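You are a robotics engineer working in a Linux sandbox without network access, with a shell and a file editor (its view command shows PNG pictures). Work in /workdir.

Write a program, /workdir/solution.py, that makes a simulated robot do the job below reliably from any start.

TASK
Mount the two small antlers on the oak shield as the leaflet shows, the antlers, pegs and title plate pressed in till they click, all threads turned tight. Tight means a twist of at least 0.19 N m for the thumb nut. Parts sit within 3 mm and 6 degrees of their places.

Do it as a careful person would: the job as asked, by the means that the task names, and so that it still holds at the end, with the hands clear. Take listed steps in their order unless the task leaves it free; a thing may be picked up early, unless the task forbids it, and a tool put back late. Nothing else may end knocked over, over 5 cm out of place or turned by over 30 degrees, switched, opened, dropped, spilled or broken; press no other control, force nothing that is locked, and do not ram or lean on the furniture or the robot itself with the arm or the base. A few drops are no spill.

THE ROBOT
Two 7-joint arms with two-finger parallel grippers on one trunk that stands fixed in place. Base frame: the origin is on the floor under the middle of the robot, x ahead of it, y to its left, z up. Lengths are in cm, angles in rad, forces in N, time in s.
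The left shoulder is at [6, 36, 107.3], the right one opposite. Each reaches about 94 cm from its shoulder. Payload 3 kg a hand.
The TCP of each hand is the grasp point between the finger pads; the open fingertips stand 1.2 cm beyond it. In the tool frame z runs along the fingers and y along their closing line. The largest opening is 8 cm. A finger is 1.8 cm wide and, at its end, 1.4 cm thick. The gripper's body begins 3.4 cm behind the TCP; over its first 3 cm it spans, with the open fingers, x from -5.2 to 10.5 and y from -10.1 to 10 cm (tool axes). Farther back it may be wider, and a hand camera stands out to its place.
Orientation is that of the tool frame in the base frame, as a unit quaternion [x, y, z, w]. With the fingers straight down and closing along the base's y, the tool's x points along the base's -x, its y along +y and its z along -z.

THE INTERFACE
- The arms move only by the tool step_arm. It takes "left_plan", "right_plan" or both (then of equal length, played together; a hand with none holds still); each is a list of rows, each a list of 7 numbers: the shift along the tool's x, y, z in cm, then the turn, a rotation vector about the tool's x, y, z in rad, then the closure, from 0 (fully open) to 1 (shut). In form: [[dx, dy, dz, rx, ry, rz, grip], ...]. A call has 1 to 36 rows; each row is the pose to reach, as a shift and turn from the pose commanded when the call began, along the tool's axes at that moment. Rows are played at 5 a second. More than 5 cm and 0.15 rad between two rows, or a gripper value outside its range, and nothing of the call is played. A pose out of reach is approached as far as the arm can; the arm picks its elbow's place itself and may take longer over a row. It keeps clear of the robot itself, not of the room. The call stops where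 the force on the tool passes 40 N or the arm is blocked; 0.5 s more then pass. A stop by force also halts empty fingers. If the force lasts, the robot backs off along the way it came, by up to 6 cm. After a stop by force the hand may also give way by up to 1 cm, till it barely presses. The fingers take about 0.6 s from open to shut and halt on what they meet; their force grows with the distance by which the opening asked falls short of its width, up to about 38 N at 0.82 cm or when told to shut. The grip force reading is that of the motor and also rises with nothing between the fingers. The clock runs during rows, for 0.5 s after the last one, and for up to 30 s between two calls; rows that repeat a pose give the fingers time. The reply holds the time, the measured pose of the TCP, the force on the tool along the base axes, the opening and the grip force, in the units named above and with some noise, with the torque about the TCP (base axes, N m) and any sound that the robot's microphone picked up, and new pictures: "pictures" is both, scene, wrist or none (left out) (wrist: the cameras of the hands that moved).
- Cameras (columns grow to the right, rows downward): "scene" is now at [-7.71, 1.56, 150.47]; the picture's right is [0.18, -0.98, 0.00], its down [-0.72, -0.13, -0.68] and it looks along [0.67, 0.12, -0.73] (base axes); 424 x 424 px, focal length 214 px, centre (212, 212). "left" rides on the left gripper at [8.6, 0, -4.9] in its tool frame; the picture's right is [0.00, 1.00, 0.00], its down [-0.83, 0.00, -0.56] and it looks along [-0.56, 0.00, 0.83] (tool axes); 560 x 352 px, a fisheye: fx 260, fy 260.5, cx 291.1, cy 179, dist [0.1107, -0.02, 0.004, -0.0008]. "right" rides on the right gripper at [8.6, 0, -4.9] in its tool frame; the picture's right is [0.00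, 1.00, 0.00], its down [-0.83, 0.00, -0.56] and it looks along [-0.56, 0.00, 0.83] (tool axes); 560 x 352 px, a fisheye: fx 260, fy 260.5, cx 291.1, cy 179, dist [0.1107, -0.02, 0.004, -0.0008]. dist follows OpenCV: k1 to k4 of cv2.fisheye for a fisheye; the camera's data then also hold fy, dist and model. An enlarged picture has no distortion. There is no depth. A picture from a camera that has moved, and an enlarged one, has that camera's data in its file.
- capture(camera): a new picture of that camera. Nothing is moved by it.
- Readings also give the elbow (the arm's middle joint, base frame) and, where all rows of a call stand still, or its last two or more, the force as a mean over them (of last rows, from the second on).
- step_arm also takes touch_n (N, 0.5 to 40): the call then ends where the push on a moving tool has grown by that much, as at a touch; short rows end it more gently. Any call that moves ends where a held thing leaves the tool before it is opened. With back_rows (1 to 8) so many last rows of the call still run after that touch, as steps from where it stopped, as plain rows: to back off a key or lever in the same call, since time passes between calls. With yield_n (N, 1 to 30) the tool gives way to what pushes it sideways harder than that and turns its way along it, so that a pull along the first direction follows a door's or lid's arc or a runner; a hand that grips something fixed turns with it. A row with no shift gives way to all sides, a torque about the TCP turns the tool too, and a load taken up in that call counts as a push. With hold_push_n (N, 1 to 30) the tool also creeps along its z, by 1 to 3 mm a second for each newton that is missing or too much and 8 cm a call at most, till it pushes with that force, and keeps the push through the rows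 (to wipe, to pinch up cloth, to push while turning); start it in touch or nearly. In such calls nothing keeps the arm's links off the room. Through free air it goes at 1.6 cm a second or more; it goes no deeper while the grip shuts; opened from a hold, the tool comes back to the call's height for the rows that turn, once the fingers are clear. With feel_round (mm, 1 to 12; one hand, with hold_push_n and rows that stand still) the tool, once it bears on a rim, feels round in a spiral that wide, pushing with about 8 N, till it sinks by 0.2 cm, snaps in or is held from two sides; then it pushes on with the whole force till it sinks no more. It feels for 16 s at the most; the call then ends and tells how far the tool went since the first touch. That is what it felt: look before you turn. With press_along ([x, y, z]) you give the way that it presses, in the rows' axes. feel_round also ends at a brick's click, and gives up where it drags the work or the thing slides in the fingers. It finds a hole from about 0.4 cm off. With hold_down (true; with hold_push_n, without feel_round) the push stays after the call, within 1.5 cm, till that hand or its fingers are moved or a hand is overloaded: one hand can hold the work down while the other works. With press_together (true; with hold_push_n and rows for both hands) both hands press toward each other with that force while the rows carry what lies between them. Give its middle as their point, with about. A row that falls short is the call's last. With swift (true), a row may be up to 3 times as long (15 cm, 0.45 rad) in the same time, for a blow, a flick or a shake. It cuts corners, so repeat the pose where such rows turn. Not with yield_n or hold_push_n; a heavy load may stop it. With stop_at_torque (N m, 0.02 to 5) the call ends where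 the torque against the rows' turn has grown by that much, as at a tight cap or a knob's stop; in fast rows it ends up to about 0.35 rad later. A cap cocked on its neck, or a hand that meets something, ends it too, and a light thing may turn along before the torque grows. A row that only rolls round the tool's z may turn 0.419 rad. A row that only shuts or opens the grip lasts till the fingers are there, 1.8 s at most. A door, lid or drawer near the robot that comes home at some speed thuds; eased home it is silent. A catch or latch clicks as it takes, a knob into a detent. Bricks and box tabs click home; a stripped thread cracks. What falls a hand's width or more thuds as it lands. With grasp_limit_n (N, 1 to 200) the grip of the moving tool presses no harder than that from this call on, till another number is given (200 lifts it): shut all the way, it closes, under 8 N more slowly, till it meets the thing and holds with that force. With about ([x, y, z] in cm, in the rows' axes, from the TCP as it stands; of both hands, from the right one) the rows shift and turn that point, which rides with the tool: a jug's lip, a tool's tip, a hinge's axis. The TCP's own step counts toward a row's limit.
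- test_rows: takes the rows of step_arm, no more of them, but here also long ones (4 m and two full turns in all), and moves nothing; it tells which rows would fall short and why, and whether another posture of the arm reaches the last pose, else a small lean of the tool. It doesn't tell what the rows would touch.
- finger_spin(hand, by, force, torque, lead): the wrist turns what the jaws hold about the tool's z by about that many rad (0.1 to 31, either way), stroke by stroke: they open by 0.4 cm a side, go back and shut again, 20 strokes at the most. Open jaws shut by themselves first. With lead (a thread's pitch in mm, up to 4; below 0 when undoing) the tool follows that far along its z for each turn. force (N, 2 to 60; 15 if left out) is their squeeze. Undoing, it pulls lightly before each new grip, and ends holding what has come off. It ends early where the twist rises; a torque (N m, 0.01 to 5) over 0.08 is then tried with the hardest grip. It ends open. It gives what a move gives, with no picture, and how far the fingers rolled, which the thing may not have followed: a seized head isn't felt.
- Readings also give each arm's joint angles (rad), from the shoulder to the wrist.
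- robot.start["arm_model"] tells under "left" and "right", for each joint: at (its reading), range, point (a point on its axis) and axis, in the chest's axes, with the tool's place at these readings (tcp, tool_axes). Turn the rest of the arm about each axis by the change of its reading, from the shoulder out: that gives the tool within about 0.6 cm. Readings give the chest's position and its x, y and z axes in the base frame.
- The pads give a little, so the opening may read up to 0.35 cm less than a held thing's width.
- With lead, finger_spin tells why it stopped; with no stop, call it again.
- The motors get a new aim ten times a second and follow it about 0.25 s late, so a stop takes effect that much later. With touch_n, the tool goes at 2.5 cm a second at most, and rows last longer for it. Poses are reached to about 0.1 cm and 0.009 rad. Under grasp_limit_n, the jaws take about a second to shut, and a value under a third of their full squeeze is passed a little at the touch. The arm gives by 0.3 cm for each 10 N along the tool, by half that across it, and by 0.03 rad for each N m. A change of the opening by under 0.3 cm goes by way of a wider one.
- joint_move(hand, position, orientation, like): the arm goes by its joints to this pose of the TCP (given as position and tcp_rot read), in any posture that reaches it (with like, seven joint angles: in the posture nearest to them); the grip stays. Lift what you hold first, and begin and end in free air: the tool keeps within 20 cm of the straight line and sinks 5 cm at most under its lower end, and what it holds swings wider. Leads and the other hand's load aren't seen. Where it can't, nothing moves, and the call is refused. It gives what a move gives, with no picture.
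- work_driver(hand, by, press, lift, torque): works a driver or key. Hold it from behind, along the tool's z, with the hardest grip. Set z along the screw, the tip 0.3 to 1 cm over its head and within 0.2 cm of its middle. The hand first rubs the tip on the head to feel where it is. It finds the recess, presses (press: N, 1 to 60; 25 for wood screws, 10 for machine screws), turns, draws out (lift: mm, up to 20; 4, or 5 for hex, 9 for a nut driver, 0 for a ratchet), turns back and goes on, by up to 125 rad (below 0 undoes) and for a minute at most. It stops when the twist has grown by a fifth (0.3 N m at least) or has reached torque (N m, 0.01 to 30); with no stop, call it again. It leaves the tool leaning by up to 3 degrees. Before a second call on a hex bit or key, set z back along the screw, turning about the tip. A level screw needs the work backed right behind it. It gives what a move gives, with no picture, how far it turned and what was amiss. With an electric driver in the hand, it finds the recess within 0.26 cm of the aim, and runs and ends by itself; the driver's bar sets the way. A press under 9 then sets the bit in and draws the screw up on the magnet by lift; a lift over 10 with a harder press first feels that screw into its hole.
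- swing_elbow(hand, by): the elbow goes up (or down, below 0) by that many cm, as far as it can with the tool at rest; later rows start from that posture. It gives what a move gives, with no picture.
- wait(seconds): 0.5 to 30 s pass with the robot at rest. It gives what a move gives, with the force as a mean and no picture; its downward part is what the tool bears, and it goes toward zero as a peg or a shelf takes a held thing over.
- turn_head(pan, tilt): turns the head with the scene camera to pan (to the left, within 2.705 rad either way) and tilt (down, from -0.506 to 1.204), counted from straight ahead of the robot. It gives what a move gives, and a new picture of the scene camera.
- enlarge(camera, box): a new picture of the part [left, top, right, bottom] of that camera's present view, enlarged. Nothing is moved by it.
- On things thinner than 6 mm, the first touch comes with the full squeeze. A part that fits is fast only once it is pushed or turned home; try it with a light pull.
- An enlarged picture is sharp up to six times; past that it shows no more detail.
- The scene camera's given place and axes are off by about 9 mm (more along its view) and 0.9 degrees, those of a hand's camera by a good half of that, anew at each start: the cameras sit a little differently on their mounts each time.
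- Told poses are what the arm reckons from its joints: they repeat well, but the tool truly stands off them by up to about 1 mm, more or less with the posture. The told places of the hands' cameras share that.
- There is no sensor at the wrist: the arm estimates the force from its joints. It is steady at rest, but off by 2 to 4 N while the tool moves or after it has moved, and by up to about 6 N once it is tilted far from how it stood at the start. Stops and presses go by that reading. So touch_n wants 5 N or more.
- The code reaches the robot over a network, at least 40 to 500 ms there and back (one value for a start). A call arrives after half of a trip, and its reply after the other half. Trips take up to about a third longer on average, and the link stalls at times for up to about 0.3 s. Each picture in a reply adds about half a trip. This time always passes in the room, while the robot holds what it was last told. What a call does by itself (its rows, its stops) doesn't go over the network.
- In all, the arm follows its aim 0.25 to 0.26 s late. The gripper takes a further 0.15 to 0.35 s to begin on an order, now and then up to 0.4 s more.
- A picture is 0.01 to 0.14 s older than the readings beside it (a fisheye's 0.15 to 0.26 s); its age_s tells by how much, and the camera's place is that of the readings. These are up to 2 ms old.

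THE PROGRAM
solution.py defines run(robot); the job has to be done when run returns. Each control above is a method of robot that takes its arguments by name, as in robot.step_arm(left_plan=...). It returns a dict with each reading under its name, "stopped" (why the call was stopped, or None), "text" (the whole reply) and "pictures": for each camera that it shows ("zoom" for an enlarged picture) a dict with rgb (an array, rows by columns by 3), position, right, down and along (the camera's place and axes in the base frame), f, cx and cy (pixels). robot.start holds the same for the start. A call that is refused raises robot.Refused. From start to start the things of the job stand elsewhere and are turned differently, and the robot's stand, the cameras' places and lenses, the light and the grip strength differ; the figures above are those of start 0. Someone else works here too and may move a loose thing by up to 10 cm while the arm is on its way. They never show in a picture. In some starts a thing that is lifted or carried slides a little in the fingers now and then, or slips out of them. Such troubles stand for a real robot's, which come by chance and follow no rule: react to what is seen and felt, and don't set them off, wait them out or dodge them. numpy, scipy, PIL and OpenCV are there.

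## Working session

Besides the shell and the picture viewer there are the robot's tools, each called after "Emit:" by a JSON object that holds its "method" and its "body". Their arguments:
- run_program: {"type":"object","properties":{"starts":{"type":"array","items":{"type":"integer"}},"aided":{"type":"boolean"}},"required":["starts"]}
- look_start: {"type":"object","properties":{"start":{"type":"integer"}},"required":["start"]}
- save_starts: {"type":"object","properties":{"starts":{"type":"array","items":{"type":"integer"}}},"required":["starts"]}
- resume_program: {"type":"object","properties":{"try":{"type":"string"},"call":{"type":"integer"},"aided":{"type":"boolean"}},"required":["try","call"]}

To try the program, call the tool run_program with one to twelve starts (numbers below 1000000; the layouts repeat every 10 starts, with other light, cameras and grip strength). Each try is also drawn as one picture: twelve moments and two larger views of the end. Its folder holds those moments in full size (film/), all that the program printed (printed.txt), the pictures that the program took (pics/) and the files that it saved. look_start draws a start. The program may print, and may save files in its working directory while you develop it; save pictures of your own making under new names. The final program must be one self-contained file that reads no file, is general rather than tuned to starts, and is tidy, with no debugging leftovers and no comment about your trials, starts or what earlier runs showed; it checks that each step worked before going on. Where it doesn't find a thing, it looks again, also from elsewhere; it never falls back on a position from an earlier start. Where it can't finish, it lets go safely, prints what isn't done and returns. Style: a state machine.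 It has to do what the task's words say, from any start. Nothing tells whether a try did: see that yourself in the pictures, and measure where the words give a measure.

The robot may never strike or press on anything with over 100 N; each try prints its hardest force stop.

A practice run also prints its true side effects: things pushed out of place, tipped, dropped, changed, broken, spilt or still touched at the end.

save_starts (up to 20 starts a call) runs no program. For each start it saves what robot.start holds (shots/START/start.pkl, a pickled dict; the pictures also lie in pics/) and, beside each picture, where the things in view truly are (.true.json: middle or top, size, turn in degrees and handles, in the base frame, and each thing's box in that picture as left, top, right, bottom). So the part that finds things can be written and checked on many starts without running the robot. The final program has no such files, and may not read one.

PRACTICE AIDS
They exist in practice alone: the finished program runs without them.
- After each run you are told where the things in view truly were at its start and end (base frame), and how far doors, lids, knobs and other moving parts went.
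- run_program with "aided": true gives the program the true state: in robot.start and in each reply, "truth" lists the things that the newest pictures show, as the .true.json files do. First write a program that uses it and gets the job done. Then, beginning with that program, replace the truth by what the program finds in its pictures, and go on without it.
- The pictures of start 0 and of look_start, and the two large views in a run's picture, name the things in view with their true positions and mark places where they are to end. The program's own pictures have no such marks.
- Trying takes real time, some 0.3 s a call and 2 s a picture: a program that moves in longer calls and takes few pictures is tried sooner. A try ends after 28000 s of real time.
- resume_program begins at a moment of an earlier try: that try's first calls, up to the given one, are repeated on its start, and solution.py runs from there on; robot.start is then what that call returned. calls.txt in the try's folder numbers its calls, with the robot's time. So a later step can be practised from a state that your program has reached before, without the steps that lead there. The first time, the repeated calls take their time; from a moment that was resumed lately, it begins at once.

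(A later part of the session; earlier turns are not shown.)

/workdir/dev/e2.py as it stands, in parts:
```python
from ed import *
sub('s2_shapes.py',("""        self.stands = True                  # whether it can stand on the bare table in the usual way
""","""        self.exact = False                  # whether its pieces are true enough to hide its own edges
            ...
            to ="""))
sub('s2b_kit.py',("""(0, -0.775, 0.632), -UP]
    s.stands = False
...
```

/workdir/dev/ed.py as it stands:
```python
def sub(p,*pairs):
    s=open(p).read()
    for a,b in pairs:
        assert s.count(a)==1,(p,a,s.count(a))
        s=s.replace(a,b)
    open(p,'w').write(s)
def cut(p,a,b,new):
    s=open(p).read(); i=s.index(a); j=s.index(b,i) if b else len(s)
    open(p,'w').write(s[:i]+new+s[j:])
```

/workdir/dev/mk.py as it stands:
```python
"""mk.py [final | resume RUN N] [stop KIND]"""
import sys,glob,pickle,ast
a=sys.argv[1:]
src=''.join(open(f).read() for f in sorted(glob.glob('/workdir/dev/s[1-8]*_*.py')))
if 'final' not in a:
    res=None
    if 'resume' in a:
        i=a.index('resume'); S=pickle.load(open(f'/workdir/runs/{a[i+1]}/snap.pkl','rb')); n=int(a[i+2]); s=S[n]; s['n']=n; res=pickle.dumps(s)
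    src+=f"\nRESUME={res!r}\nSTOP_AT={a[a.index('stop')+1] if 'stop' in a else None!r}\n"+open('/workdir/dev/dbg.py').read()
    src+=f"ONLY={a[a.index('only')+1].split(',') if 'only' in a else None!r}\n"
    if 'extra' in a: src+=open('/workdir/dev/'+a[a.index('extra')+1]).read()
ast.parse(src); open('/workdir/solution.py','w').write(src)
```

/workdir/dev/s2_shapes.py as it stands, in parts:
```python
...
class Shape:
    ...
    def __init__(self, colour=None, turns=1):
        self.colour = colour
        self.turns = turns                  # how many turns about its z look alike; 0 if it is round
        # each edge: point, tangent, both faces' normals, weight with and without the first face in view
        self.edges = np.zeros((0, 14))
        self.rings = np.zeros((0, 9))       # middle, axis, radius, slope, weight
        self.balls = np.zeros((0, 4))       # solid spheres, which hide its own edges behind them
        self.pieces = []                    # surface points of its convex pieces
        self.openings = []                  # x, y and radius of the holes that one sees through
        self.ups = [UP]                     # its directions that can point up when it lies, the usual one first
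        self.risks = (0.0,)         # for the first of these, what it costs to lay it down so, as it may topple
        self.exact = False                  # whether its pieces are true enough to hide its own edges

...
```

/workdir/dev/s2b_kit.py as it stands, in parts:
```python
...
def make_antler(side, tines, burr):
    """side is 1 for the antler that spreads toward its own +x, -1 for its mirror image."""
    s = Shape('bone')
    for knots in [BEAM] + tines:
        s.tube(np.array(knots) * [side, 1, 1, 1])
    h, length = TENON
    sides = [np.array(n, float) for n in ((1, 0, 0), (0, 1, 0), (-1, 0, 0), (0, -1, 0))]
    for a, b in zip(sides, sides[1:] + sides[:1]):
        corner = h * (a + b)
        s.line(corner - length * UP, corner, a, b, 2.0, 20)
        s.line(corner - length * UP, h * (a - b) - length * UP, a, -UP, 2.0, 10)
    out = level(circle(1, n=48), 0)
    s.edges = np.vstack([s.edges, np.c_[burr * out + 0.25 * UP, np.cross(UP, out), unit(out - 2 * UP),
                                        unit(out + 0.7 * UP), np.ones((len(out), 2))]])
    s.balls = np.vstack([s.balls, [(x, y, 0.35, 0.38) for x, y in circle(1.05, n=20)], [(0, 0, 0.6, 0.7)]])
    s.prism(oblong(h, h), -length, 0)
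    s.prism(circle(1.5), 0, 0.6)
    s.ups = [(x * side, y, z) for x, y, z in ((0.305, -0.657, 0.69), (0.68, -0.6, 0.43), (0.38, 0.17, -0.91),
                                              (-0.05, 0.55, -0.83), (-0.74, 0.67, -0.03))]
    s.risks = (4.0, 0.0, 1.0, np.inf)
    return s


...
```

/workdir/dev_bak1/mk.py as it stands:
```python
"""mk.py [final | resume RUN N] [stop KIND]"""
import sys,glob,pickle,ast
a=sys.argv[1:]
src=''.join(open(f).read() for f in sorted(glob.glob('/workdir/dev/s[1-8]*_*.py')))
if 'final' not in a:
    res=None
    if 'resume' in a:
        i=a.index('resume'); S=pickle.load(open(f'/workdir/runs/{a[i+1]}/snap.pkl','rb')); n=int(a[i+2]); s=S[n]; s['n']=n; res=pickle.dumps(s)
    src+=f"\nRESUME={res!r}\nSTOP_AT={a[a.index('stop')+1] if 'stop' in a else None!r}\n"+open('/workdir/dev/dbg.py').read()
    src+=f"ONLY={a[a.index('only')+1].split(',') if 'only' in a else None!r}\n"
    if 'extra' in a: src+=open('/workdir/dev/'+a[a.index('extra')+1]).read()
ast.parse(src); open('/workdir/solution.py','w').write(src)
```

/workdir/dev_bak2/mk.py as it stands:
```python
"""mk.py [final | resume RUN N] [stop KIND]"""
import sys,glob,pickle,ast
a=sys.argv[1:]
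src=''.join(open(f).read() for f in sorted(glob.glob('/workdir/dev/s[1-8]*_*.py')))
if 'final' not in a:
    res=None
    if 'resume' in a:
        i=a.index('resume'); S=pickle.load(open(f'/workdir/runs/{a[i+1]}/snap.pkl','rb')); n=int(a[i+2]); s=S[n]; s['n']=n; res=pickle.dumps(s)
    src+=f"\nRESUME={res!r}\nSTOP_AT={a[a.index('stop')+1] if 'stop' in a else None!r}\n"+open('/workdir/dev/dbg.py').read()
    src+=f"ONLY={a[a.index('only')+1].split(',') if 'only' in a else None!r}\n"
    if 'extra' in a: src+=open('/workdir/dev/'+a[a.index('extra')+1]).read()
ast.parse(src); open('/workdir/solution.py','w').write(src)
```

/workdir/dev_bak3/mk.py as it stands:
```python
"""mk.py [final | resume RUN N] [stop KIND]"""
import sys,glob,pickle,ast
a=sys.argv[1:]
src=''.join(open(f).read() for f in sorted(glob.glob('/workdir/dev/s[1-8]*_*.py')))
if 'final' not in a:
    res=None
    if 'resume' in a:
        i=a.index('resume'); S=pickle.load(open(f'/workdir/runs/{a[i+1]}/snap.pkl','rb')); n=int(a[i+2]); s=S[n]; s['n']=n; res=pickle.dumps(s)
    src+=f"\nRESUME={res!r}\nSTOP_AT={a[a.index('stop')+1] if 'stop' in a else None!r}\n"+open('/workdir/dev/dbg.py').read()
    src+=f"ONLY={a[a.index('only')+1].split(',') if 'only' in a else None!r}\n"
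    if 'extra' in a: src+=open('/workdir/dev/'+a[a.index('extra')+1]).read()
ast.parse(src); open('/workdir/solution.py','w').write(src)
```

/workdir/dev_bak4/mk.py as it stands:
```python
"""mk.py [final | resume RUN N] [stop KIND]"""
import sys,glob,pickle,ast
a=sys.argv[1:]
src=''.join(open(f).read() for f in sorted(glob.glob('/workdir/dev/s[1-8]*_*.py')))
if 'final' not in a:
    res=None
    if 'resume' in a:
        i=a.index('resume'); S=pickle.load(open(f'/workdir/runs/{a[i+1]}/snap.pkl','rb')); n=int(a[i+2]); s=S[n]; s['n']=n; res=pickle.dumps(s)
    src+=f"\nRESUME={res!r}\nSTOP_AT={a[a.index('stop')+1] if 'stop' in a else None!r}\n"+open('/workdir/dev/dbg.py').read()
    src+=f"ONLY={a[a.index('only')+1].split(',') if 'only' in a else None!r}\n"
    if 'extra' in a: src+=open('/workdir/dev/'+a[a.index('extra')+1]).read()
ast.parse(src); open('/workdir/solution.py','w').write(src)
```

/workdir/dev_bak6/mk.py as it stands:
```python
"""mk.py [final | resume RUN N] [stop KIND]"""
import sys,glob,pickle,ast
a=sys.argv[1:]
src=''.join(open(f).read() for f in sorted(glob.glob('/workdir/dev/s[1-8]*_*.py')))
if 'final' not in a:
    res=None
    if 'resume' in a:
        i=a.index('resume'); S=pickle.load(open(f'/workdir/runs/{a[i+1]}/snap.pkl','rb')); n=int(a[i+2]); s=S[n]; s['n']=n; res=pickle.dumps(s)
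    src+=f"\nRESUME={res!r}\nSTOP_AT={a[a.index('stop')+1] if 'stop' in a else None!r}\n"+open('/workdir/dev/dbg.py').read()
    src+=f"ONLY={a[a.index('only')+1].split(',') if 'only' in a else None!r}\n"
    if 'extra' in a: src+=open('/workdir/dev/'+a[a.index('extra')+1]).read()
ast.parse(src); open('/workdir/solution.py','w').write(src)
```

```bash
cd /workdir; cat dev/s4_arm.py; cat dev/s6_bench.py
```

```text
# ---------------------------------------------------------------- arms

POSTURE = [0.0, -0.3, 0.0, 2.5, 0.0, 0.8, 0.0]      # the joints of an arm that waits with its elbow up


def hand_pose(p, yaw, lean=(0.0, 0.0, 0.0)):
    """The tool pointing down with its camera behind it, seen along yaw, then turned by lean."""
    return frame(p, rot(*lean) @ rot(z=yaw) @ DOWN)


class Arm:
    """One arm with its gripper and camera."""

    def __init__(self, robot, side, reply):
        self.robot, self.side = robot, side
        self.sign = 1 if side == 'left' else -1
        self.shoulder = np.array(reply['chest position']) + [6.0, 36.0 * self.sign, 0.0]
        self.camera = Camera()
        self.grip = 0.0
        self.load = None            # the thing that it holds
        self.grasp = None           # the tool's pose in the frame of that thing
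        self.clicked = False        # whether a catch was heard to take, and not to give since
        self.read(reply)

    @property
    def pose(self):
        return shifted(self.told, self.camera.rise * UP)

    def read(self, reply):
        side = self.side
        if side + '_position' in reply:
            self.told = frame(reply[side + '_position'], Rotation.from_quat(reply[side + '_tcp_rot']).as_matrix())
            self.width = reply[side + '_width']
            joints = reply[side + '_joint angles']
            self.wound = self.sign * (joints[6] + np.pi / 4)
            self.twisted = max(abs(joints[0]), abs(joints[2]), abs(joints[4]) - 0.6) > 2.0
            self.splayed = abs(joints[2]) > 0.7         # the elbow has gone out to the side
            self.locked = joints[3] < 0.42              # the elbow has passed the straight position
        for sound in re.findall(r'\b(snap|click|pop)\b', ' '.join(re.findall('heard:.*', reply['text']))):
            self.clicked = sound != 'pop'
        if self.load:
            self.load.pose = self.pose @ inv(self.grasp)
            if 'left the tool' in reply['text']:
                self.load = None
        return reply

    def hold(self, thing, T):
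        """Notes that the thing, which stands at T, is in the hand."""
        self.load, self.grasp, thing.pose = thing, inv(T) @ self.pose, T

    def bearing(self, p, z):
        """The yaw at which a hand at p that points along z has its wrist in the middle of its range."""
        angle = np.arctan2(p[..., 1] - self.shoulder[1], p[..., 0] - self.shoulder[0])
        return angle - self.sign * np.pi / 4 + z[..., 0] * np.sin(angle) - z[..., 1] * np.cos(angle)

    def roll(self, T):
        x, z = T[..., :3, 0], T[..., :3, 2]
        back = x - (z - UP) * x[..., 2:] / np.minimum(z[..., 2:] - 1, -1e-6)
        return wrap(np.arctan2(-back[..., 1], -back[..., 0]) - self.bearing(T[..., :3, 3], z))

    def wrist(self, T):
        """The middle of the wrist for tool poses, and the axis that it bends about."""
        z = T[..., :3, 2]
        flange = T[..., :3, 3] - 20.7 * z
        axis = unit(np.cross(z, self.shoulder - flange))
        return flange + 8.8 * np.cross(axis, z), axis

    def strain(self, T, most=0.95):
        """How awkward tool poses are: infinite where they are out of reach or lean by more than most."""
        lean = np.arccos(np.clip(-T[..., 2, 2], -1, 1))
        roll = np.abs(self.roll(T)) + 0.7 * np.maximum(lean - 0.8, 0)
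        stretch = norm(self.wrist(T)[0] - self.shoulder, axis=-1)
        cost = (2.5 * lean ** 2 + np.interp(stretch, [68.5, 71.0, 71.65], [0, 0.7, 5])
                + np.interp(roll, [0, 2.4, 2.7, 3.08], [0, 0.1, 0.5, 4]))
        return np.where((lean < most) & (roll < 3.08) & (stretch < 71.65), cost, np.inf)

    def way(self, poses, pace):
        """Poses on the way through the given ones, each of which is repeated, with the wrist kept in its range."""
        way, roll = [self.pose], self.wound
        for B in poses:
            A = way[-1]
            lean_a, lean_b = (rotvec(swing(-UP, T[:3, 2])) for T in (A, B))
            start = roll + wrap(self.roll(A) - roll)
            shift, turn = gap(A, B)
            roll = start + wrap(self.roll(B) - start) if turn < 0.4 else self.roll(B)
            n = int(max(shift / pace, 1.1 * max(turn, abs(roll - start)) / 0.14)) + 1
            while True:
                leg = [A]
                for t in np.arange(1, n + 1) / n:
                    p, lean = A[:3, 3] + t * (B[:3, 3] - A[:3, 3]), lean_a + t * (lean_b - lean_a)
                    leg.append(hand_pose(p, start + t * (roll - start) + self.bearing(p, -rot(*lean)[:, 2]), lean))
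                if max(gap(a, b)[1] for a, b in zip(leg, leg[1:])) < 0.14:
                    break
                n += 1 + n // 8
            way += leg[1:] + [B]
        return way[1:]

    def rows(self, way):
        steps = [inv(self.pose) @ T for T in way]
        return [[*map(float, S[:3, 3]), *map(float, rotvec(S[:3, :3])), float(self.grip)] for S in steps]

    def reaches(self, *poses):
        """Whether it can move through the poses."""
        way = self.way(poses, 4.0)
        rows = self.rows(way[::-1][::1 + len(way) // 36][::-1])
        return 'fall short' not in self.robot.test_rows(**{self.side + '_plan': rows})['text']

    def play(self, rows, **options):
        return self.read(self.robot.step_arm(**{self.side + '_plan': rows}, **options))

    def go(self, *poses, pace=4.0, **options):
        """Moves through the poses, by pace cm a row."""
        way = self.way(poses, pace)
        while True:
            n = 1
            while n < min(36, len(way)) and gap(self.pose, way[n])[1] < 2.4:
                n += 1
            now, way = way[:n], way[n:]
            reply = self.play(self.rows(now), **options)
            if reply['stopped'] or not way or gap(self.pose, now[-1])[0] > 0.45:
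                return reply

    def settle(self, T):
        """Moves to a pose nearby and takes out what the arm falls short."""
        reply = self.go(T, pace=2.0)
        shift, turn = gap(self.pose, T)
        if not reply['stopped'] and (shift > 0.025 or turn > 0.004):
            reply = self.go(T)
        return reply

    def limber_up(self):
        """Bends an elbow that has locked, and raises one that is out to the side."""
        if self.locked:
            self.untwist(12.0 * UP + 8.0 * unit((self.shoulder - self.pose[:3, 3]) * [1, 1, 0]))
        if self.splayed:
            with suppress(self.robot.Refused):
                self.read(self.robot.swing_elbow(hand=self.side, by=30.0))

    def untwist(self, shift=0.0):
        """Takes up its usual posture again if it finds a way, in free air, while the hand moves by shift."""
        position, orientation = self.told[:3, 3] + shift, Rotation.from_matrix(self.told[:3, :3]).as_quat()
        with suppress(self.robot.Refused):
            self.read(self.robot.joint_move(hand=self.side, position=position.tolist(),
                                            orientation=orientation.tolist(), like=POSTURE))

    def aim_jaws(self, width):
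        """Sets the opening for the moves to come."""
        self.grip = float(np.clip(1 - width / 8.0, 0, 1))

    def jaws(self, width, force=200.0):
        self.aim_jaws(width)
        return self.play(self.rows([self.pose] * 2), grasp_limit_n=force)

    def bear(self, force, way, **options):
        """Pushes straight down while the hand goes along the way."""
        down = [float(v) for v in -self.pose[2, :3]]
        return self.play(self.rows(way), hold_push_n=force, press_along=down, **options)

    def spin(self, by, force, torque):
        """Screws in what is between the fingers, and tells whether the twist rose to that torque."""
        reply = self.read(self.robot.finger_spin(hand=self.side, by=by, force=force, torque=torque, lead=1.0))
        self.aim_jaws(self.width)
        return 'rose to the torque' in reply['text']

    def look(self):
        load = [(self.load.shape, inv(self.grasp))] if self.load else []
        reply = self.read(self.robot.capture(camera=self.side))
        return View(reply['pictures'][self.side], self.camera, self.width, load)


# ---------------------------------------------------------------- the bench

KIT = ['shield', 'board', 'block', 'forked antler', 'three-point antler', 'pad', 'cover', 'tray', 'plate',
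       'collar', 'collar', 'nut', 'nut', 'washer', 'washer', 'peg', 'peg', 'peg']     # large things first
GOOD = 0.62         # the share of a thing's edges that must agree with a picture


class Trouble(Exception):
    """A step did not go as it should."""


class Thing:
    def __init__(self, kind):
        self.kind, self.shape = kind, SHAPES[kind]
        self.pose = None            # where it was last seen
        self.known = False          # whether it is taken to be there still
        self.seat = None            # its pose on the shield, once it is mounted
        self.legible = 0.0          # how many good views say that it is not half a turn round from its pose

    @property
    def middle(self):
        return apply(self.pose, self.shape.middle)

    def read(self, view):
        """Turns its pose half round if its face says so, and tells whether it did."""
        if self.kind not in READERS or not view.faces(self.pose):
            return False
        self.legible += READERS[self.kind](view, self.pose)
        if self.legible >= 0:
            return False
        self.pose, self.legible = self.pose @ flat(0, 0, 0, np.pi), -self.legible
        return True


class Bench:
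    """The arms, and what is known of the things on the table."""

    def __init__(self, robot):
        self.arms = [Arm(robot, side, robot.start) for side in ('left', 'right')]
        self.things = [Thing(kind) for kind in KIT]
        self.shield, self.board = self.things[:2]
        self.table = AREA
        self.shunned = []           # hand poses in which something went wrong with the present part

    def covers(self, *but):
        but = [*but, *(arm.load for arm in self.arms)]
        return [(thing.shape, thing.pose) for thing in self.things if thing.known and thing not in but]

    def room(self, *but, floor=0.0):
        return Room(self.covers(*but), self.table[1, 0], floor, self.shunned)

    def airspace(self):
        """The room for long moves, which stay over anything that may have been put in the way unseen."""
        return self.room(floor=6.0 if self.shield.known else 15.0)

    def mounted(self):
        return [thing for thing in self.things if thing.seat is not None]

    def loose(self):
        return [thing for thing in self.things if thing.seat is None and thing.kind in PARTS]

    def put(self, thing, T):
        sunk = TABLE - np.percentile(apply(T, thing.shape.body)[:, 2], 3)
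        thing.pose, thing.known = shifted(T, max(sunk, 0) * UP), True
        for part in self.mounted() if thing is self.shield else ():
            part.pose = T @ part.seat

    # moving

    def lifts(self, arm, room, hands):
        """How far the hand with its load has to rise from each of some poses to be well clear."""
        lifts = room.hand_lifts(arm, hands, np.full(len(hands), min(arm.width, 8.0)), 3.0, (1.6,))[0]
        if arm.load:
            held = apply(inv(arm.grasp), arm.load.shape.body)
            lifts = np.maximum(lifts, room.lift(np.array([apply(T, held) for T in hands]), 2.0))
        return lifts + 1.5

    def travel(self, arm, goal):
        """Brings the hand over all that stands in the way to the pose goal, with the other hand out of the way."""
        for other in self.arms:
            if other is not arm:
                self.park(other)
        if arm.twisted or not self.cruise(arm, goal):
            self.cruise(arm, hand_pose(arm.shoulder + [54.0, -14.0 * arm.sign, -4.0], 0.0))
            arm.untwist()
            self.cruise(arm, goal)

    def cruise(self, arm, goal):
        """Brings the hand to the pose goal by way of the airspace, and tells whether it got there."""
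        if gap(arm.pose, goal)[0] > 6:
            arm.limber_up()
        way = np.array([arm.pose] + arm.way([goal], 2.0))
        lifts = self.lifts(arm, self.airspace() if norm((goal - arm.pose)[:2, 3]) > 4 else self.room(), way)
        height = (way[:, 2, 3] + lifts).max()
        corners = [shifted(T, max(height - T[2, 3], 0) * UP) for T in (arm.pose, goal)] if lifts.max() > 0 else []
        stops = [T for T, end in zip(corners, (arm.pose, goal)) if gap(T, end)[0] > 0.1]
        stopped = arm.go(*stops, goal, pace=3.0 if arm.load else 4.5)['stopped']
        if stopped:
            raise Trouble(stopped)
        if gap(arm.pose, goal)[0] > 0.3 or gap(arm.pose, goal)[1] > 0.03:
            arm.settle(goal)
        return gap(arm.pose, goal)[0] < 1.0 and gap(arm.pose, goal)[1] < 0.1

    def park(self, arm):
        home = hand_pose(arm.shoulder + [36.0, 0.0, -4.0], 0.0)
        if gap(arm.pose, home)[0] > 3:
            self.cruise(arm, home)
        if arm.twisted:
            arm.untwist()

    def peer(self, arm, point, distance, yaw, lean=0.0):
        """A picture of the point from that far off, the hand turned to yaw and leaning as much as its reach asks."""
        side, room = np.cross(unit((point - arm.shoulder) * [1, 1, 0]), UP), self.airspace()
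        for turn, more in product((0.0, 0.4, -0.4), (0.0, 0.15, 0.3, 0.45, 0.6)):
            T = hand_pose((0, 0, 0), yaw + turn, min(lean + more, 0.7) * side)
            T = shifted(T, point - apply(T @ MOUNT, [0, 0, distance]))
            T = shifted(T, max(self.lifts(arm, room, T[None]).item(), 0) * UP)
            if arm.strain(T) < 2.5:
                if not arm.load:
                    arm.aim_jaws(8.0)
                self.travel(arm, T)
                return [arm.look()]
        return []

    def circle_round(self, arm, point, distance, turns):
        """Pictures of a point from several sides, each taken when it is asked for."""
        for turn in turns:
            yield from self.peer(arm, point, distance, arm.bearing(point, -UP) + turn)

    # seeing

    def match(self, thing, T, views, span, sigma, step=0.2, pivot=None):
        riders = self.mounted() if thing is self.shield else []
        covers = self.covers(thing, *riders)
        covers += [finger for arm in self.arms if arm.load is thing for finger in fingers(arm.pose, arm.width)]
        riders = [(part.shape, part.seat) for part in riders]
        return fit(thing.shape, T, views, span, sigma, pivot, covers, step, riders)

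    def locate(self, thing, view, least=GOOD, shown=0.2):
        """Measures anew where a thing lies that is about where it was; tells whether the view shows it."""
        shield = thing is self.shield
        turn = 0.0 if not thing.shape.turns and tilt_of(thing.pose) < 0.3 else 0.05 + 0.3 / thing.shape.radius
        tilt = 0.004 if shield else 0.04 if 'antler' in thing.kind else 0.015
        sigma = [0.5, 0.5, 0.04, tilt, tilt, turn]
        best = self.match(thing, thing.pose, [view], [0.3, 0.3, 0, 0, 0, 0.2 * turn], sigma)
        if best.match < 0.7:
            wide = self.match(thing, thing.pose, [view], [1.6, 1.6, 0, 0, 0, 1.5 * turn], sigma)
            best = wide if wide.match > best.match + 0.05 else best
        if best.match < (0.48 if shield else least) or best.seen < shown:
            return False
        self.put(thing, lying(best.pose, TABLE) if shield else best.pose)
        return True

    def best_views(self, thing, T, views):
        points, covers = apply(T, spread(thing.shape.body, 20)), self.covers(thing)
        return sorted(views, key=lambda view: -view.shows(points, covers).mean() * view.scale(T[:3, 3]))[:4]

    def accept(self, thing, T, views):
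        self.put(thing, T if thing.kind in PARTS else lying(T, TABLE))
        thing.legible = 0.0
        for view in self.best_views(thing, T, views):
            thing.read(view)

    def find(self, thing, views, box):
        """Looks for a thing that lies as usual within the box; tells whether the views show it."""
        shape, shield, found = thing.shape, thing is self.shield, []
        if thing.kind == 'tray':
            guesses = [(0.5, flat(*sheet.pose[:2, 3], TABLE, yaw_of(sheet.pose)) @ flat(0, y, 0))
                       for sheet in self.things if sheet.kind in ('pad', 'cover') and sheet.known for y in (-4.5, 4.5)]
        else:
            scan = Scan(views, box, shape, self.covers(thing, *(self.mounted() if shield else ())))
            guesses = scan.guesses(shape.ups[0], 4, (0, 1.6) if thing.kind in ('pad', 'cover') else (0,))
        if shield:
            guesses += [(score, shifted(thing.pose, apply(T, shape.middle) - thing.middle)) for score, T in guesses[:3]]
        for score, T in guesses:
            some, reach = self.best_views(thing, T, views), 2.4 if shield else 0.8
            best = self.match(thing, T, some, [reach, reach, 0, 0, 0, 0.12 * (shape.turns > 0)],
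                              [1, 1, 0.05, 0.01, 0.01, 0.2], 0.25)
            if thing.kind == 'plate' or 'antler' in thing.kind:
                free = self.match(thing, best.pose, some, [0.6, 0.6, 0.9, 0, 0, 0], [1, 1, 0.6, 0.1, 0.1, 0.2], 0.25)
                best = free if free.match > best.match + 0.03 else best
            if best.match > (0.48 if shield else GOOD) and best.seen > 0.3:
                found.append((score + best.match, best.pose))
        if found:
            self.accept(thing, max(found, key=lambda entry: entry[0])[1], views)
        return bool(found)

    def make_out(self, thing, T, views):
        """How sure one can be of a part that lies in any way about the place of T, and its likeliest pose."""
        def judged(pose, rise):
            best = self.match(thing, pose, views, [0.5, 0.5, rise, 0, 0, 0.6 / shape.radius],
                              [0.5, 0.5, 0.5, 0.15, 0.15, 0.3], 0.25)
            best = self.match(thing, best.pose, views, [0] * 6, [0.5, 0.5, 0.5, 0.2, 0.2, 0.2], 0.15)
            rests = [self.match(thing, rest, views, [0] * 6, [0.5, 0.5, 0.5, 0.01, 0.01, 0.2], 0.15)
                     for rest in shape.levelled(best.pose)]
            return [(self.sureness(thing, one, scan) + 0.04 * (one is not best), one.pose) for one in [best] + rests]

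        shape, views = thing.shape, self.best_views(thing, T, views)
        box = apply(T, shape.middle)[:2] + (shape.radius + 2.5) * np.array([[-1], [1]])
        scan = Scan(views, box, shape, self.covers(thing), 0.12 + 0.02 * shape.radius)
        starts = [T] + [pose for up in shape.ups for _, pose in scan.guesses(up, 3)]
        found = [entry for pose in starts + scan.climb(starts, 5) for entry in judged(pose, 0.25)]
        T = max(found, key=lambda entry: entry[0])[1]
        if tilt_of(T) > 2.3 and shape.turns:
            righted = T @ flat(*shape.middle) @ twist([0, 0, 0, np.pi, 0, 0]) @ flat(*-shape.middle)
            found += [(sure + 0.02, pose) for sure, pose in judged(righted, 1.2)]
        return max(found, key=lambda entry: entry[0])

    def sureness(self, thing, one, scan):
        """How well a fit agrees with edges and colours, less if it floats, doubles its twin or lacks its lettering."""
        T, body = one.pose, apply(one.pose, spread(thing.shape.body, 150))
        shown = sum(sight.share for sight in one.sights) / len(scan.views)
        afloat = (body[:, 2] - relief(scan.covers, body[:, :2], 0.2)).min()
        twin = any(shape is thing.shape and shape.apart(T, pose) < 1.0 for shape, pose in scan.covers)
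        blank = [0.6 - max(lettering(view, T)) for view in scan.views if thing.kind == 'plate' and view.faces(T)]
        return (one.match * min(1.0, 0.45 + shown) + 0.5 * scan.agreement(T[None])[0]
                - 0.15 * np.clip(afloat - 0.3, 0, 2) - twin - max(min(blank, default=0.0), 0.0))

    def leads(self, thing, views, box):
        """What the views show of a part that may lie in any way within the box: (sureness, pose), the best first."""
        shape, places = thing.shape, [] if thing.pose is None else [thing.pose]
        scan = Scan(views, box, shape, self.covers(thing))
        for _, T in sorted((guess for up in shape.ups for guess in scan.guesses(up, 5)), key=lambda guess: -guess[0]):
            middle = apply(T, shape.middle)
            if len(places) < 6 and all(norm(middle - apply(other, shape.middle)) > 2.5 for other in places):
                places.append(T)
        if shape.colour == self.shield.shape.colour:
            fits = [self.match(thing, T, self.best_views(thing, T, views), [6, 6, 0, 0, 0, 0.2],
                               [2, 2, 0.5, 0.1, 0.1, 0.3], 0.3)
                    for T in (self.shield.pose @ flat(0, -2, FACE, yaw) for yaw in np.arange(8) * np.pi / 8)]
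            places += [one.pose for one in sorted(fits, key=lambda one: -one.match)[:2]]
        return sorted((self.make_out(thing, T, views) for T in places), key=lambda lead: -lead[0])

    def track_down(self, thing, views, box):
        """Takes a close look at the likeliest places of a part, and tells whether it is at one of them."""
        for sure, T in self.leads(thing, views, box)[:3]:
            middle = apply(T, thing.shape.middle)
            close = list(self.circle_round(self.nearest_arm(middle), middle, 14 + thing.shape.radius,
                                           (1.0, -1.0, 2.8) if sure > 0.6 else ()))
            for view in close:
                self.recheck(view, middle)
            if close:
                sure, T = self.make_out(thing, T, close)
            if sure > 0.92:
                self.accept(thing, T, close or views)
                return True
        return False

    def sweep(self, arm, turn=0.0):
        """Pictures of the arm's side of the table: a row from the near edge, then a row from farther out."""
        ys = arm.shoulder[1] + np.array([-22.0, 0.0, 22.0] if arm.sign > 0 else [40.0, 18.0])
        spots = [((71.0, y, TABLE), 36.0, turn, 0.0) for y in ys]
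        spots += [((77.0, y, TABLE), 34.0, turn + np.pi, 0.5) for y in ys[::-1]]
        return [view for point, *rest in spots for view in self.peer(arm, np.array(point), *rest)]

    def sight(self, thing, views):
        """Finds a large flat thing in the view that shows it best; views disagree till their camera is checked."""
        fits = [self.match(thing, T, [view], [1.0, 1.0, 1.2, 0, 0, 0.1], [1, 1, 1, 0.02, 0.02, 0.2], 0.3)
                for view in views for _, T in Scan([view], AREA, thing.shape).guesses(UP, 3)]
        fits = [f for f in fits if f.seen > 0.6 and f.match > GOOD]
        if not fits:
            raise Trouble(f'no {thing.kind} is to be seen')
        self.put(thing, lying(max(fits, key=lambda f: f.match + 0.3 * f.seen).pose, TABLE))

    def adjust(self, arm, thing, views):
        """Finds how the arm's camera sits by looking at a flat thing from all round; gives the new views."""
        close = list(self.circle_round(arm, thing.middle, 20.0, (-2.3, -0.8, 0.7, 2.2)))
        for reach, lift in ((3.0, 2.0), (1.0, 0.5), (0.3, 0.0), (0.0, 0.0)):
            fits = [self.match(thing, thing.pose, [view], [reach, reach, lift, 0, 0, 0.015 * reach],
                               [1, 1, 1, 0.02, 0.02, 0.05], 0.3) for view in views + close]
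            fits = [f for f in fits if f.seen > 0.5 and f.match > 0.5]
            if len(fits) < 4:
                raise Trouble(f'the {thing.kind} shows too badly to check the camera by')
            thing.pose = calibrate(arm.camera, [f.sights[0] for f in fits], thing.pose, not lift)
        if np.median([gap(f.pose, thing.pose)[0] for f in fits[-3:]]) > 0.2:
            raise Trouble(f'the pictures of the {thing.kind} disagree')
        return close

    def survey(self, turn):
        """Sets up both cameras and finds all that can be seen."""
        views = []
        for thing in self.things:
            thing.known = False
        for arm, mark in zip(self.arms, (self.shield, self.board)):
            own = self.sweep(arm, turn)
            learn_table(arm.camera, own)
            self.sight(mark, own)
            views += own + self.adjust(arm, mark, own)
        self.table = find_table(views)
        for thing in self.things[2:]:
            self.find(thing, views, self.table + [[-1], [1]])

    def nearest_arm(self, point):
        return min(self.arms, key=lambda arm: norm(arm.shoulder - point) - 8 * arm.sign)

    def search(self, thing):
        """Looks for a missing thing: round where it was last seen, then all over the table, twice."""
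        thing.known, bounds = False, self.table + [[-1], [1]]
        find = self.find if thing is self.shield else self.track_down
        if thing.pose is not None:
            point = np.r_[np.clip(thing.middle[:2], *(self.table + [[4], [-4]])), TABLE + 1]
            views = list(self.circle_round(self.nearest_arm(point), point, 25.0, (2.0, 0.0, -2.0)))
            if views and find(thing, views, np.clip(point[:2] + [[-24], [24]], *bounds)):
                return True
        return any(find(thing, [view for arm in self.arms for view in self.sweep(arm, turn)], bounds)
                   for turn in (0.0, 1.3))

    def study(self, thing):
        """Looks at a part from several sides till it is clear which way round it lies, if that matters and shows."""
        if thing.kind in READERS and tilt_of(thing.pose) < 1.0:
            views = self.circle_round(self.nearest_arm(thing.middle), thing.middle, 19.0, (0.0, 1.4, -1.4, 2.5, -2.5))
            while thing.legible < 3.0 and (view := next(views, None)):
                if self.locate(thing, view):
                    thing.read(view)

    def recheck(self, view, point, but=None):
        """Marks as missing the loose things about the point that the view should show but does not."""
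        for thing in self.loose():
            if thing.known and thing is not but and norm(thing.middle - point) < 12 + thing.shape.radius:
                still = self.match(thing, thing.pose, [view], [0.4, 0.4, 0, 0, 0, 0], [0.5, 0.5, 0.1, 0.02, 0.02, 0.05])
                thing.known = still.match > 0.35 or still.seen < 0.85
```

```bash
cd /workdir/dev; cp -r /workdir/dev /workdir/dev_bak7 2>/dev/null; python3 - <<'E'
from ed import *
sub('s2b_kit.py',("s.risks = (4.0, 0.0, 1.0, np.inf)","s.risks = (5.2, 0.0, 1.0, np.inf)"))
sub('s2_shapes.py',("        self.risks = (0.0,)         # for the first of these, what it costs to lay it down so, as it may topple","        self.risks = (0.0,)                 # for the first of these, the cost of laying it down so, as it may topple"))
E
sed -n 140,160p s2b_kit.py; cd ..; python3 dev/mk.py final; python3 dev/lint.py; awk 'length>120' solution.py; cd dev; timeout 300 python3 t40.py | tail -30
```

```text
    h, length = TENON
    sides = [np.array(n, float) for n in ((1, 0, 0), (0, 1, 0), (-1, 0, 0), (0, -1, 0))]
    for a, b in zip(sides, sides[1:] + sides[:1]):
        corner = h * (a + b)
        s.line(corner - length * UP, corner, a, b, 2.0, 20)
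        s.line(corner - length * UP, h * (a - b) - length * UP, a, -UP, 2.0, 10)
    out = level(circle(1, n=48), 0)
    s.edges = np.vstack([s.edges, np.c_[burr * out + 0.25 * UP, np.cross(UP, out), unit(out - 2 * UP),
                                        unit(out + 0.7 * UP), np.ones((len(out), 2))]])
    s.balls = np.vstack([s.balls, [(x, y, 0.35, 0.38) for x, y in circle(1.05, n=20)], [(0, 0, 0.6, 0.7)]])
    s.prism(oblong(h, h), -length, 0)
    s.prism(circle(1.5), 0, 0.6)
    s.ups = [(x * side, y, z) for x, y, z in ((0.305, -0.657, 0.69), (0.68, -0.6, 0.43), (0.38, 0.17, -0.91),
                                              (-0.05, 0.55, -0.83), (-0.74, 0.67, -0.03))]
    s.risks = (5.2, 0.0, 1.0, np.inf)
    return s


def make_board():
    s = Shape('pine')
    outline = oblong(12.5, 5.5, 0.4)
undefined set()
4 047_start74 fork [87. 54. 76.] 1s lS1.5 [-0.1  0.4 -0.9] tip[2.6 0.7 4.6]
4 047_start74 thre [ 83. -17.  76.] 3s rR8.3[ 0.7 -0.6  0.4] lS3.8 [-0.5  0.3 -0.8] tip[ 2.2 -2.1  4.6]
3 047_start73 fork [87. 60. 76.] 0s lS1.7 [-0.1  0.4 -0.9] tip[3.  0.7 4.3]
3 047_start73 thre [ 83. -12.  76.] 3s rR8.7[ 0.7 -0.6  0.4] lS3.6 [-0.7  0.4 -0.6] tip[ 3.  -2.8  4.2]
2 047_start72 fork [87. 60. 76.] 0s lS1.7 [-0.1  0.4 -0.9] tip[3.  0.7 4.3]
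2 047_start72 thre [ 83. -12.  76.] 2s rR9.0[ 0.7 -0.6  0.4] lS4.0 [-0.7  0.4 -0.6] tip[ 3.  -2.8  4.2]
1 047_start71 fork [87. 50. 76.] 0s lS1.5 [-0.1  0.4 -0.9] tip[2.6 0.7 4.6]
1 047_start71 thre [ 83. -22.  76.] 1s rS6.5 [-0.3  0.7 -0.6] tip[ 4.1 -2.3  3.5]
0 047_start70 fork [87. 59. 76.] 0s lS1.7 [-0.1  0.4 -0.9] tip[3.  0.7 4.3]
0 047_start70 thre [ 83. -12.  76.] 2s rR11.7[ 0.3 -0.7  0.7] lS4.1 [-0.1  0.4 -0.9] tip[ 2.6 -1.1  4.8]
8 043_start38 fork [87. 49. 76.] 0s lS1.5 [-0.1  0.4 -0.9] tip[2.6 0.7 4.6]
9 031_start39 fork [87. 54. 76.] 0s lS1.5 [-0.1  0.4 -0.9] tip[2.6 0.7 4.6]
9 031_start39 thre [ 83. -17.  76.] 4s rR10.6[ 0.7 -0.6  0.4] lS6.1 [-0.5  0.4 -0.8] tip[ 2.5 -2.1  4.4]
8 031_start38 thre [ 83. -22.  76.] 1s rS6.1 [-0.3  0.7 -0.6] tip[ 4.1 -2.3  3.2]
7 031_start37 fork [87. 50. 76.] 1s lS1.5 [-0.1  0.4 -0.9] tip[2.6 0.7 4.6]
7 031_start37 thre [ 83. -22.  76.] 0s rS2.5 [-0.   0.5 -0.8] tip[ 3.5 -1.4  4.3]
6 031_start36 fork [87. 55. 76.] 0s lS1.5 [-0.1  0.4 -0.9] tip[2.6 0.7 4.6]
6 031_start36 thre [ 83. -17.  76.] 1s rS7.1 [-0.3  0.7 -0.6] tip[ 4.1 -2.3  3.5]
5 031_start35 fork [87. 50. 76.] 0s lS1.5 [-0.1  0.4 -0.9] tip[2.6 0.7 4.6]
5 031_start35 thre [ 83. -22.  76.] 1s rS6.1 [-0.3  0.7 -0.6] tip[ 4.1 -2.3  3.2]
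```

```bash
cd /workdir; python3 dev/mk.py
```

```text
(no output)
```

Emit:
{"method": "run_program", "body": {"starts": [75,76,77,78,79], "aided": true}}

```text
start 75: the program ran to its end; ended at 1329 s after 445 calls; force stops 0; side effects: none; picture: runs/048_start75/film.png
truly, at the start (base frame, cm): oak shield middle [74.5, 17.2, 77.5], turned -90.0 degrees; backing pad middle [61.1, 41.2, 75.8], turned -89.0 degrees; walnut block middle [79.3, 44.6, 75.7], turned -92.0 degrees; leather cover middle [70.1, 41.3, 75.8], turned -89.0 degrees; thick washer middle [61.5, -1.2, 76.5], turned -176.0 degrees; thick washer middle [61.9, -7.0, 76.5], turned -176.0 degrees; brass collar middle [62.4, -13.7, 76.6], turned -176.0 degrees; brass collar middle [62.9, -20.5, 76.6], turned -176.0 degrees; thumb nut middle [55.2, -23.7, 74.8], turned 144.0 degrees; thumb nut middle [74.8, -10.2, 74.8], turned 87.0 degrees; forked antler middle [91.3, 43.3, 74.9], turned -172.0 degrees; three-point antler middle [87.3, -15.3, 74.8], turned -8.0 degrees; title plate middle [64.3, -27.1, 74.8], turned 175.0 degrees; hanging peg middle [57.2, 22.2, 76.9], turned -20.0 degrees; hanging peg middle [78.1, 0.3, 76.9], turned 86.0 degrees; hanging peg middle [82.5, -0.9, 76.9], turned -85.0 degrees
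truly, at the end (base frame, cm): oak shield middle [74.1, 16.9, 77.5], turned -92.0 degrees; backing pad middle [79.6, 16.8, 76.2], turned -92.0 degrees; walnut block middle [79.6, 16.8, 78.2], turned -92.0 degrees; leather cover middle [79.6, 16.8, 79.1], turned 88.0 degrees; thick washer middle [79.8, 22.9, 79.5], turned -175.0 degrees; thick washer middle [79.4, 10.5, 79.5], turned -175.0 degrees; brass collar middle [79.6, 19.0, 79.6], turned -147.0 degrees; brass collar middle [79.4, 14.6, 79.6], turned -165.0 degrees; thumb nut middle [79.8, 22.9, 80.5], turned 158.0 degrees; thumb nut middle [79.4, 10.5, 80.5], turned 115.0 degrees; forked antler middle [86.1, 21.9, 83.3], turned -94.0 degrees; three-point antler middle [85.7, 11.1, 83.3], turned -91.0 degrees; title plate middle [73.3, 17.0, 75.7], turned -92.0 degrees; hanging peg middle [69.9, 23.3, 77.6], turned -21.0 degrees; hanging peg middle [69.4, 10.9, 77.7], turned 73.0 degrees; hanging peg middle [66.2, 17.2, 77.7], turned -42.0 degrees
444 end.finish all parts are mounted
real 1729 pics 142

start 76: the program ran to its end; ended at 1476 s after 569 calls; force stops 1, the hardest at 40 N; side effects: none; picture: runs/048_start76/film.png
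truly, at the start (base frame, cm): oak shield middle [73.2, 21.3, 77.5], turned -90.0 degrees; backing pad middle [59.6, 48.6, 75.8], turned -90.0 degrees; walnut block middle [77.0, 51.2, 75.7], turned -93.0 degrees; leather cover middle [68.6, 48.6, 75.8], turned -90.0 degrees; thick washer middle [63.1, 2.5, 76.5], turned -180.0 degrees; thick washer middle [63.1, -3.3, 76.5], turned -180.0 degrees; brass collar middle [63.1, -10.0, 76.6], turned -180.0 degrees; brass collar middle [63.1, -16.8, 76.6], turned -180.0 degrees; thumb nut middle [90.8, 25.3, 74.8], turned 147.0 degrees; thumb nut middle [76.3, 2.6, 74.8], turned -160.0 degrees; forked antler middle [91.3, 48.3, 74.9], turned -172.0 degrees; three-point antler middle [87.3, -10.3, 74.8], turned -8.0 degrees; title plate middle [68.9, -15.3, 75.6], turned -90.0 degrees; hanging peg middle [56.8, -12.9, 76.9], turned -85.0 degrees; hanging peg middle [57.6, -20.9, 76.9], turned 7.0 degrees; hanging peg middle [76.3, -13.4, 76.9], turned -139.0 degrees
truly, at the end (base frame, cm): oak shield middle [73.2, 21.2, 77.5], turned -89.0 degrees; backing pad middle [78.7, 21.2, 76.2], turned -90.0 degrees; walnut block middle [78.6, 21.3, 78.2], turned -89.0 degrees; leather cover middle [78.7, 21.3, 79.1], turned -89.0 degrees; thick washer middle [78.5, 27.5, 79.5], turned -171.0 degrees; thick washer middle [78.6, 15.1, 79.5], turned -173.0 degrees; brass collar middle [78.6, 23.6, 79.6], turned -120.0 degrees; brass collar middle [78.7, 19.1, 79.6], turned -75.0 degrees; thumb nut middle [78.7, 15.1, 80.5], turned 2.0 degrees; thumb nut middle [78.6, 27.5, 80.5], turned 178.0 degrees; forked antler middle [84.7, 26.9, 83.3], turned -89.0 degrees; three-point antler middle [85.0, 15.9, 83.3], turned -89.0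 degrees; title plate middle [72.4, 21.2, 75.7], turned -89.0 degrees; hanging peg middle [68.6, 27.4, 77.6], turned -55.0 degrees; hanging peg middle [68.8, 15.0, 77.6], turned 37.0 degrees; hanging peg middle [65.2, 21.2, 77.6], turned -154.0 degrees
97 cover.insert insert: stopped in row 7 (left hand): the held thing left the tool; the commanded pose is now the measured one
374 forked.insert insert: stopped in row 8 (left hand): the held thing left the tool; the commanded pose is now the measured one
508 three-.set_down set_down: stopped in row 15 (right hand): the held thing left the tool; the commanded pose is now the measured
566 end.finish all parts are mounted
real 1889 pics 165

start 77: the program ran to its end; ended at 1060 s after 397 calls; force stops 0; side effects: none; picture: runs/048_start77/film.png
truly, at the start (base frame, cm): oak shield middle [69.8, 19.1, 77.5], turned -87.0 degrees; backing pad middle [59.7, 44.1, 75.8], turned -87.0 degrees; walnut block middle [77.5, 42.3, 75.7], turned -92.0 degrees; leather cover middle [68.7, 44.6, 75.8], turned -87.0 degrees; thick washer middle [63.1, -2.5, 76.5], turned 180.0 degrees; thick washer middle [63.1, -8.3, 76.5], turned 180.0 degrees; brass collar middle [63.1, -15.0, 76.6], turned 180.0 degrees; brass collar middle [63.1, -21.8, 76.6], turned 180.0 degrees; thumb nut middle [87.8, 9.6, 74.8], turned -72.0 degrees; thumb nut middle [78.0, 1.1, 74.8], turned -161.0 degrees; forked antler middle [91.3, 43.3, 74.9], turned -172.0 degrees; three-point antler middle [87.3, -15.3, 74.8], turned -8.0 degrees; title plate middle [75.8, -24.1, 74.8], turned 103.0 degrees; hanging peg middle [57.5, -23.2, 76.9], turned 19.0 degrees; hanging peg middle [86.2, -1.8, 76.9], turned -68.0 degrees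; hanging peg middle [62.9, -26.6, 76.9], turned 103.0 degrees
truly, at the end (base frame, cm): oak shield middle [69.6, 19.1, 77.5], turned -87.0 degrees; backing pad middle [75.1, 19.3, 76.2], turned -87.0 degrees; walnut block middle [75.0, 19.3, 78.2], turned -87.0 degrees; leather cover middle [75.1, 19.3, 79.1], turned -87.0 degrees; thick washer middle [74.7, 25.6, 79.5], turned -174.0 degrees; thick washer middle [75.4, 13.3, 79.5], turned -151.0 degrees; brass collar middle [74.9, 21.7, 79.6], turned -150.0 degrees; brass collar middle [75.2, 17.1, 79.6], turned -118.0 degrees; thumb nut middle [75.5, 13.2, 80.5], turned 12.0 degrees; thumb nut middle [74.7, 25.6, 80.5], turned 149.0 degrees; forked antler middle [80.8, 25.3, 83.3], turned -86.0 degrees; three-point antler middle [81.6, 14.2, 83.3], turned -86.0 degrees; title plate middle [68.8, 19.0, 75.7], turned -86.0 degrees; hanging peg middle [64.7, 25.0, 77.6], turned 35.0 degrees; hanging peg middle [61.6, 18.6, 77.6], turned -23.0 degrees; hanging peg middle [65.6, 12.5, 77.7], turned 134.0 degrees
396 end.finish all parts are mounted
real 1571 pics 125

start 78: the program ran to its end; ended at 1382 s after 521 calls; force stops 0; side effects: none; picture: runs/048_start78/film.png
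truly, at the start (base frame, cm): oak shield middle [77.3, 18.0, 77.5], turned -94.0 degrees; backing pad middle [58.4, 46.8, 75.8], turned -91.0 degrees; walnut block middle [77.0, 42.3, 75.7], turned -86.0 degrees; leather cover middle [67.4, 46.7, 75.8], turned -91.0 degrees; thick washer middle [63.1, -2.5, 76.5], turned 180.0 degrees; thick washer middle [63.1, -8.3, 76.5], turned 180.0 degrees; brass collar middle [63.1, -15.0, 76.6], turned 180.0 degrees; brass collar middle [63.1, -21.8, 76.6], turned 180.0 degrees; thumb nut middle [57.3, -9.1, 74.8], turned 109.0 degrees; thumb nut middle [74.7, -25.1, 74.8], turned -145.0 degrees; forked antler middle [91.3, 43.3, 74.9], turned -172.0 degrees; three-point antler middle [87.3, -15.3, 74.8], turned -8.0 degrees; title plate middle [75.0, -7.3, 74.8], turned 98.0 degrees; hanging peg middle [58.3, 3.8, 76.9], turned 95.0 degrees; hanging peg middle [56.7, -25.3, 76.9], turned -63.0 degrees; hanging peg middle [85.3, 0.3, 76.9], turned -96.0 degrees
truly, at the end (base frame, cm): oak shield middle [75.3, 17.0, 77.5], turned -104.0 degrees; backing pad middle [80.6, 15.6, 76.2], turned -104.0 degrees; walnut block middle [80.6, 15.6, 78.2], turned -104.0 degrees; leather cover middle [80.6, 15.7, 79.1], turned 76.0 degrees; thick washer middle [82.1, 21.6, 79.5], turned 176.0 degrees; thick washer middle [79.2, 9.7, 79.5], turned -156.0 degrees; brass collar middle [81.1, 17.9, 79.6], turned -156.0 degrees; brass collar middle [80.1, 13.5, 79.6], turned -172.0 degrees; thumb nut middle [82.2, 21.7, 80.5], turned 20.0 degrees; thumb nut middle [79.1, 9.6, 80.5], turned -102.0 degrees; forked antler middle [88.0, 19.4, 83.3], turned -105.0 degrees; three-point antler middle [85.3, 8.7, 83.3], turned -105.0 degrees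; title plate middle [74.5, 17.2, 75.7], turned -104.0 degrees; hanging peg middle [72.5, 24.1, 77.7], turned 105.0 degrees; hanging peg middle [69.5, 12.1, 77.6], turned -54.0 degrees; hanging peg middle [67.6, 18.9, 77.6], turned -102.0 degrees
63 pad.insert insert: stopped in row 12 (left hand): the held thing left the tool; the commanded pose is now the measured on
192 washer.insert insert: the washer has left the hand
482 three-.check check: the three-point antler does not sit right
520 end.finish all parts are mounted
real 1749 pics 168

start 79: the program ran to its end; ended at 1409 s after 518 calls; force stops 0; side effects: none; picture: runs/048_start79/film.png
truly, at the start (base frame, cm): oak shield middle [79.9, 21.0, 77.5], turned 85.0 degrees; backing pad middle [60.3, 51.9, 75.8], turned -86.0 degrees; walnut block middle [77.9, 48.6, 75.7], turned -95.0 degrees; leather cover middle [69.3, 52.6, 75.8], turned -86.0 degrees; thick washer middle [63.1, 2.5, 76.5], turned 180.0 degrees; thick washer middle [63.1, -3.3, 76.5], turned 180.0 degrees; brass collar middle [63.1, -10.0, 76.6], turned 180.0 degrees; brass collar middle [63.1, -16.8, 76.6], turned 180.0 degrees; thumb nut middle [61.3, 20.6, 74.8], turned -47.0 degrees; thumb nut middle [74.9, -20.7, 74.8], turned 110.0 degrees; forked antler middle [91.3, 48.3, 74.9], turned -172.0 degrees; three-point antler middle [87.3, -10.3, 74.8], turned -8.0 degrees; title plate middle [56.5, -2.3, 74.8], turned 58.0 degrees; hanging peg middle [75.7, -12.7, 76.9], turned -30.0 degrees; hanging peg middle [56.3, 26.4, 76.9], turned -69.0 degrees; hanging peg middle [57.8, 13.3, 76.9], turned -48.0 degrees
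truly, at the end (base frame, cm): oak shield middle [79.6, 21.0, 77.5], turned 85.0 degrees; backing pad middle [74.1, 21.4, 76.2], turned -95.0 degrees; walnut block middle [74.1, 21.5, 78.2], turned 85.0 degrees; leather cover middle [74.2, 21.5, 79.1], turned -95.0 degrees; thick washer middle [73.5, 15.4, 79.5], turned -172.0 degrees; thick washer middle [74.7, 27.7, 79.5], turned -171.0 degrees; brass collar middle [73.8, 19.3, 79.6], turned -165.0 degrees; brass collar middle [74.2, 23.8, 79.6], turned -150.0 degrees; thumb nut middle [73.6, 15.3, 80.5], turned -150.0 degrees; thumb nut middle [74.7, 27.7, 80.5], turned 84.0 degrees; forked antler middle [67.5, 16.3, 83.3], turned 87.0 degrees; three-point antler middle [68.3, 27.5, 83.3], turned 85.0 degrees; title plate middle [80.4, 20.9, 75.7], turned 85.0 degrees; hanging peg middle [87.6, 20.3, 77.6], turned 1.0 degrees; hanging peg middle [84.7, 26.8, 77.6], turned -70.0 degrees; hanging peg middle [83.6, 14.4, 77.6], turned -18.0 degrees
461 three-.insert insert: as it is held, the three-point antler does not go to its place
483 three-.insert insert: as it is held, the three-point antler does not go to its place
516 end.finish all parts are mounted
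real 1707 pics 164
```

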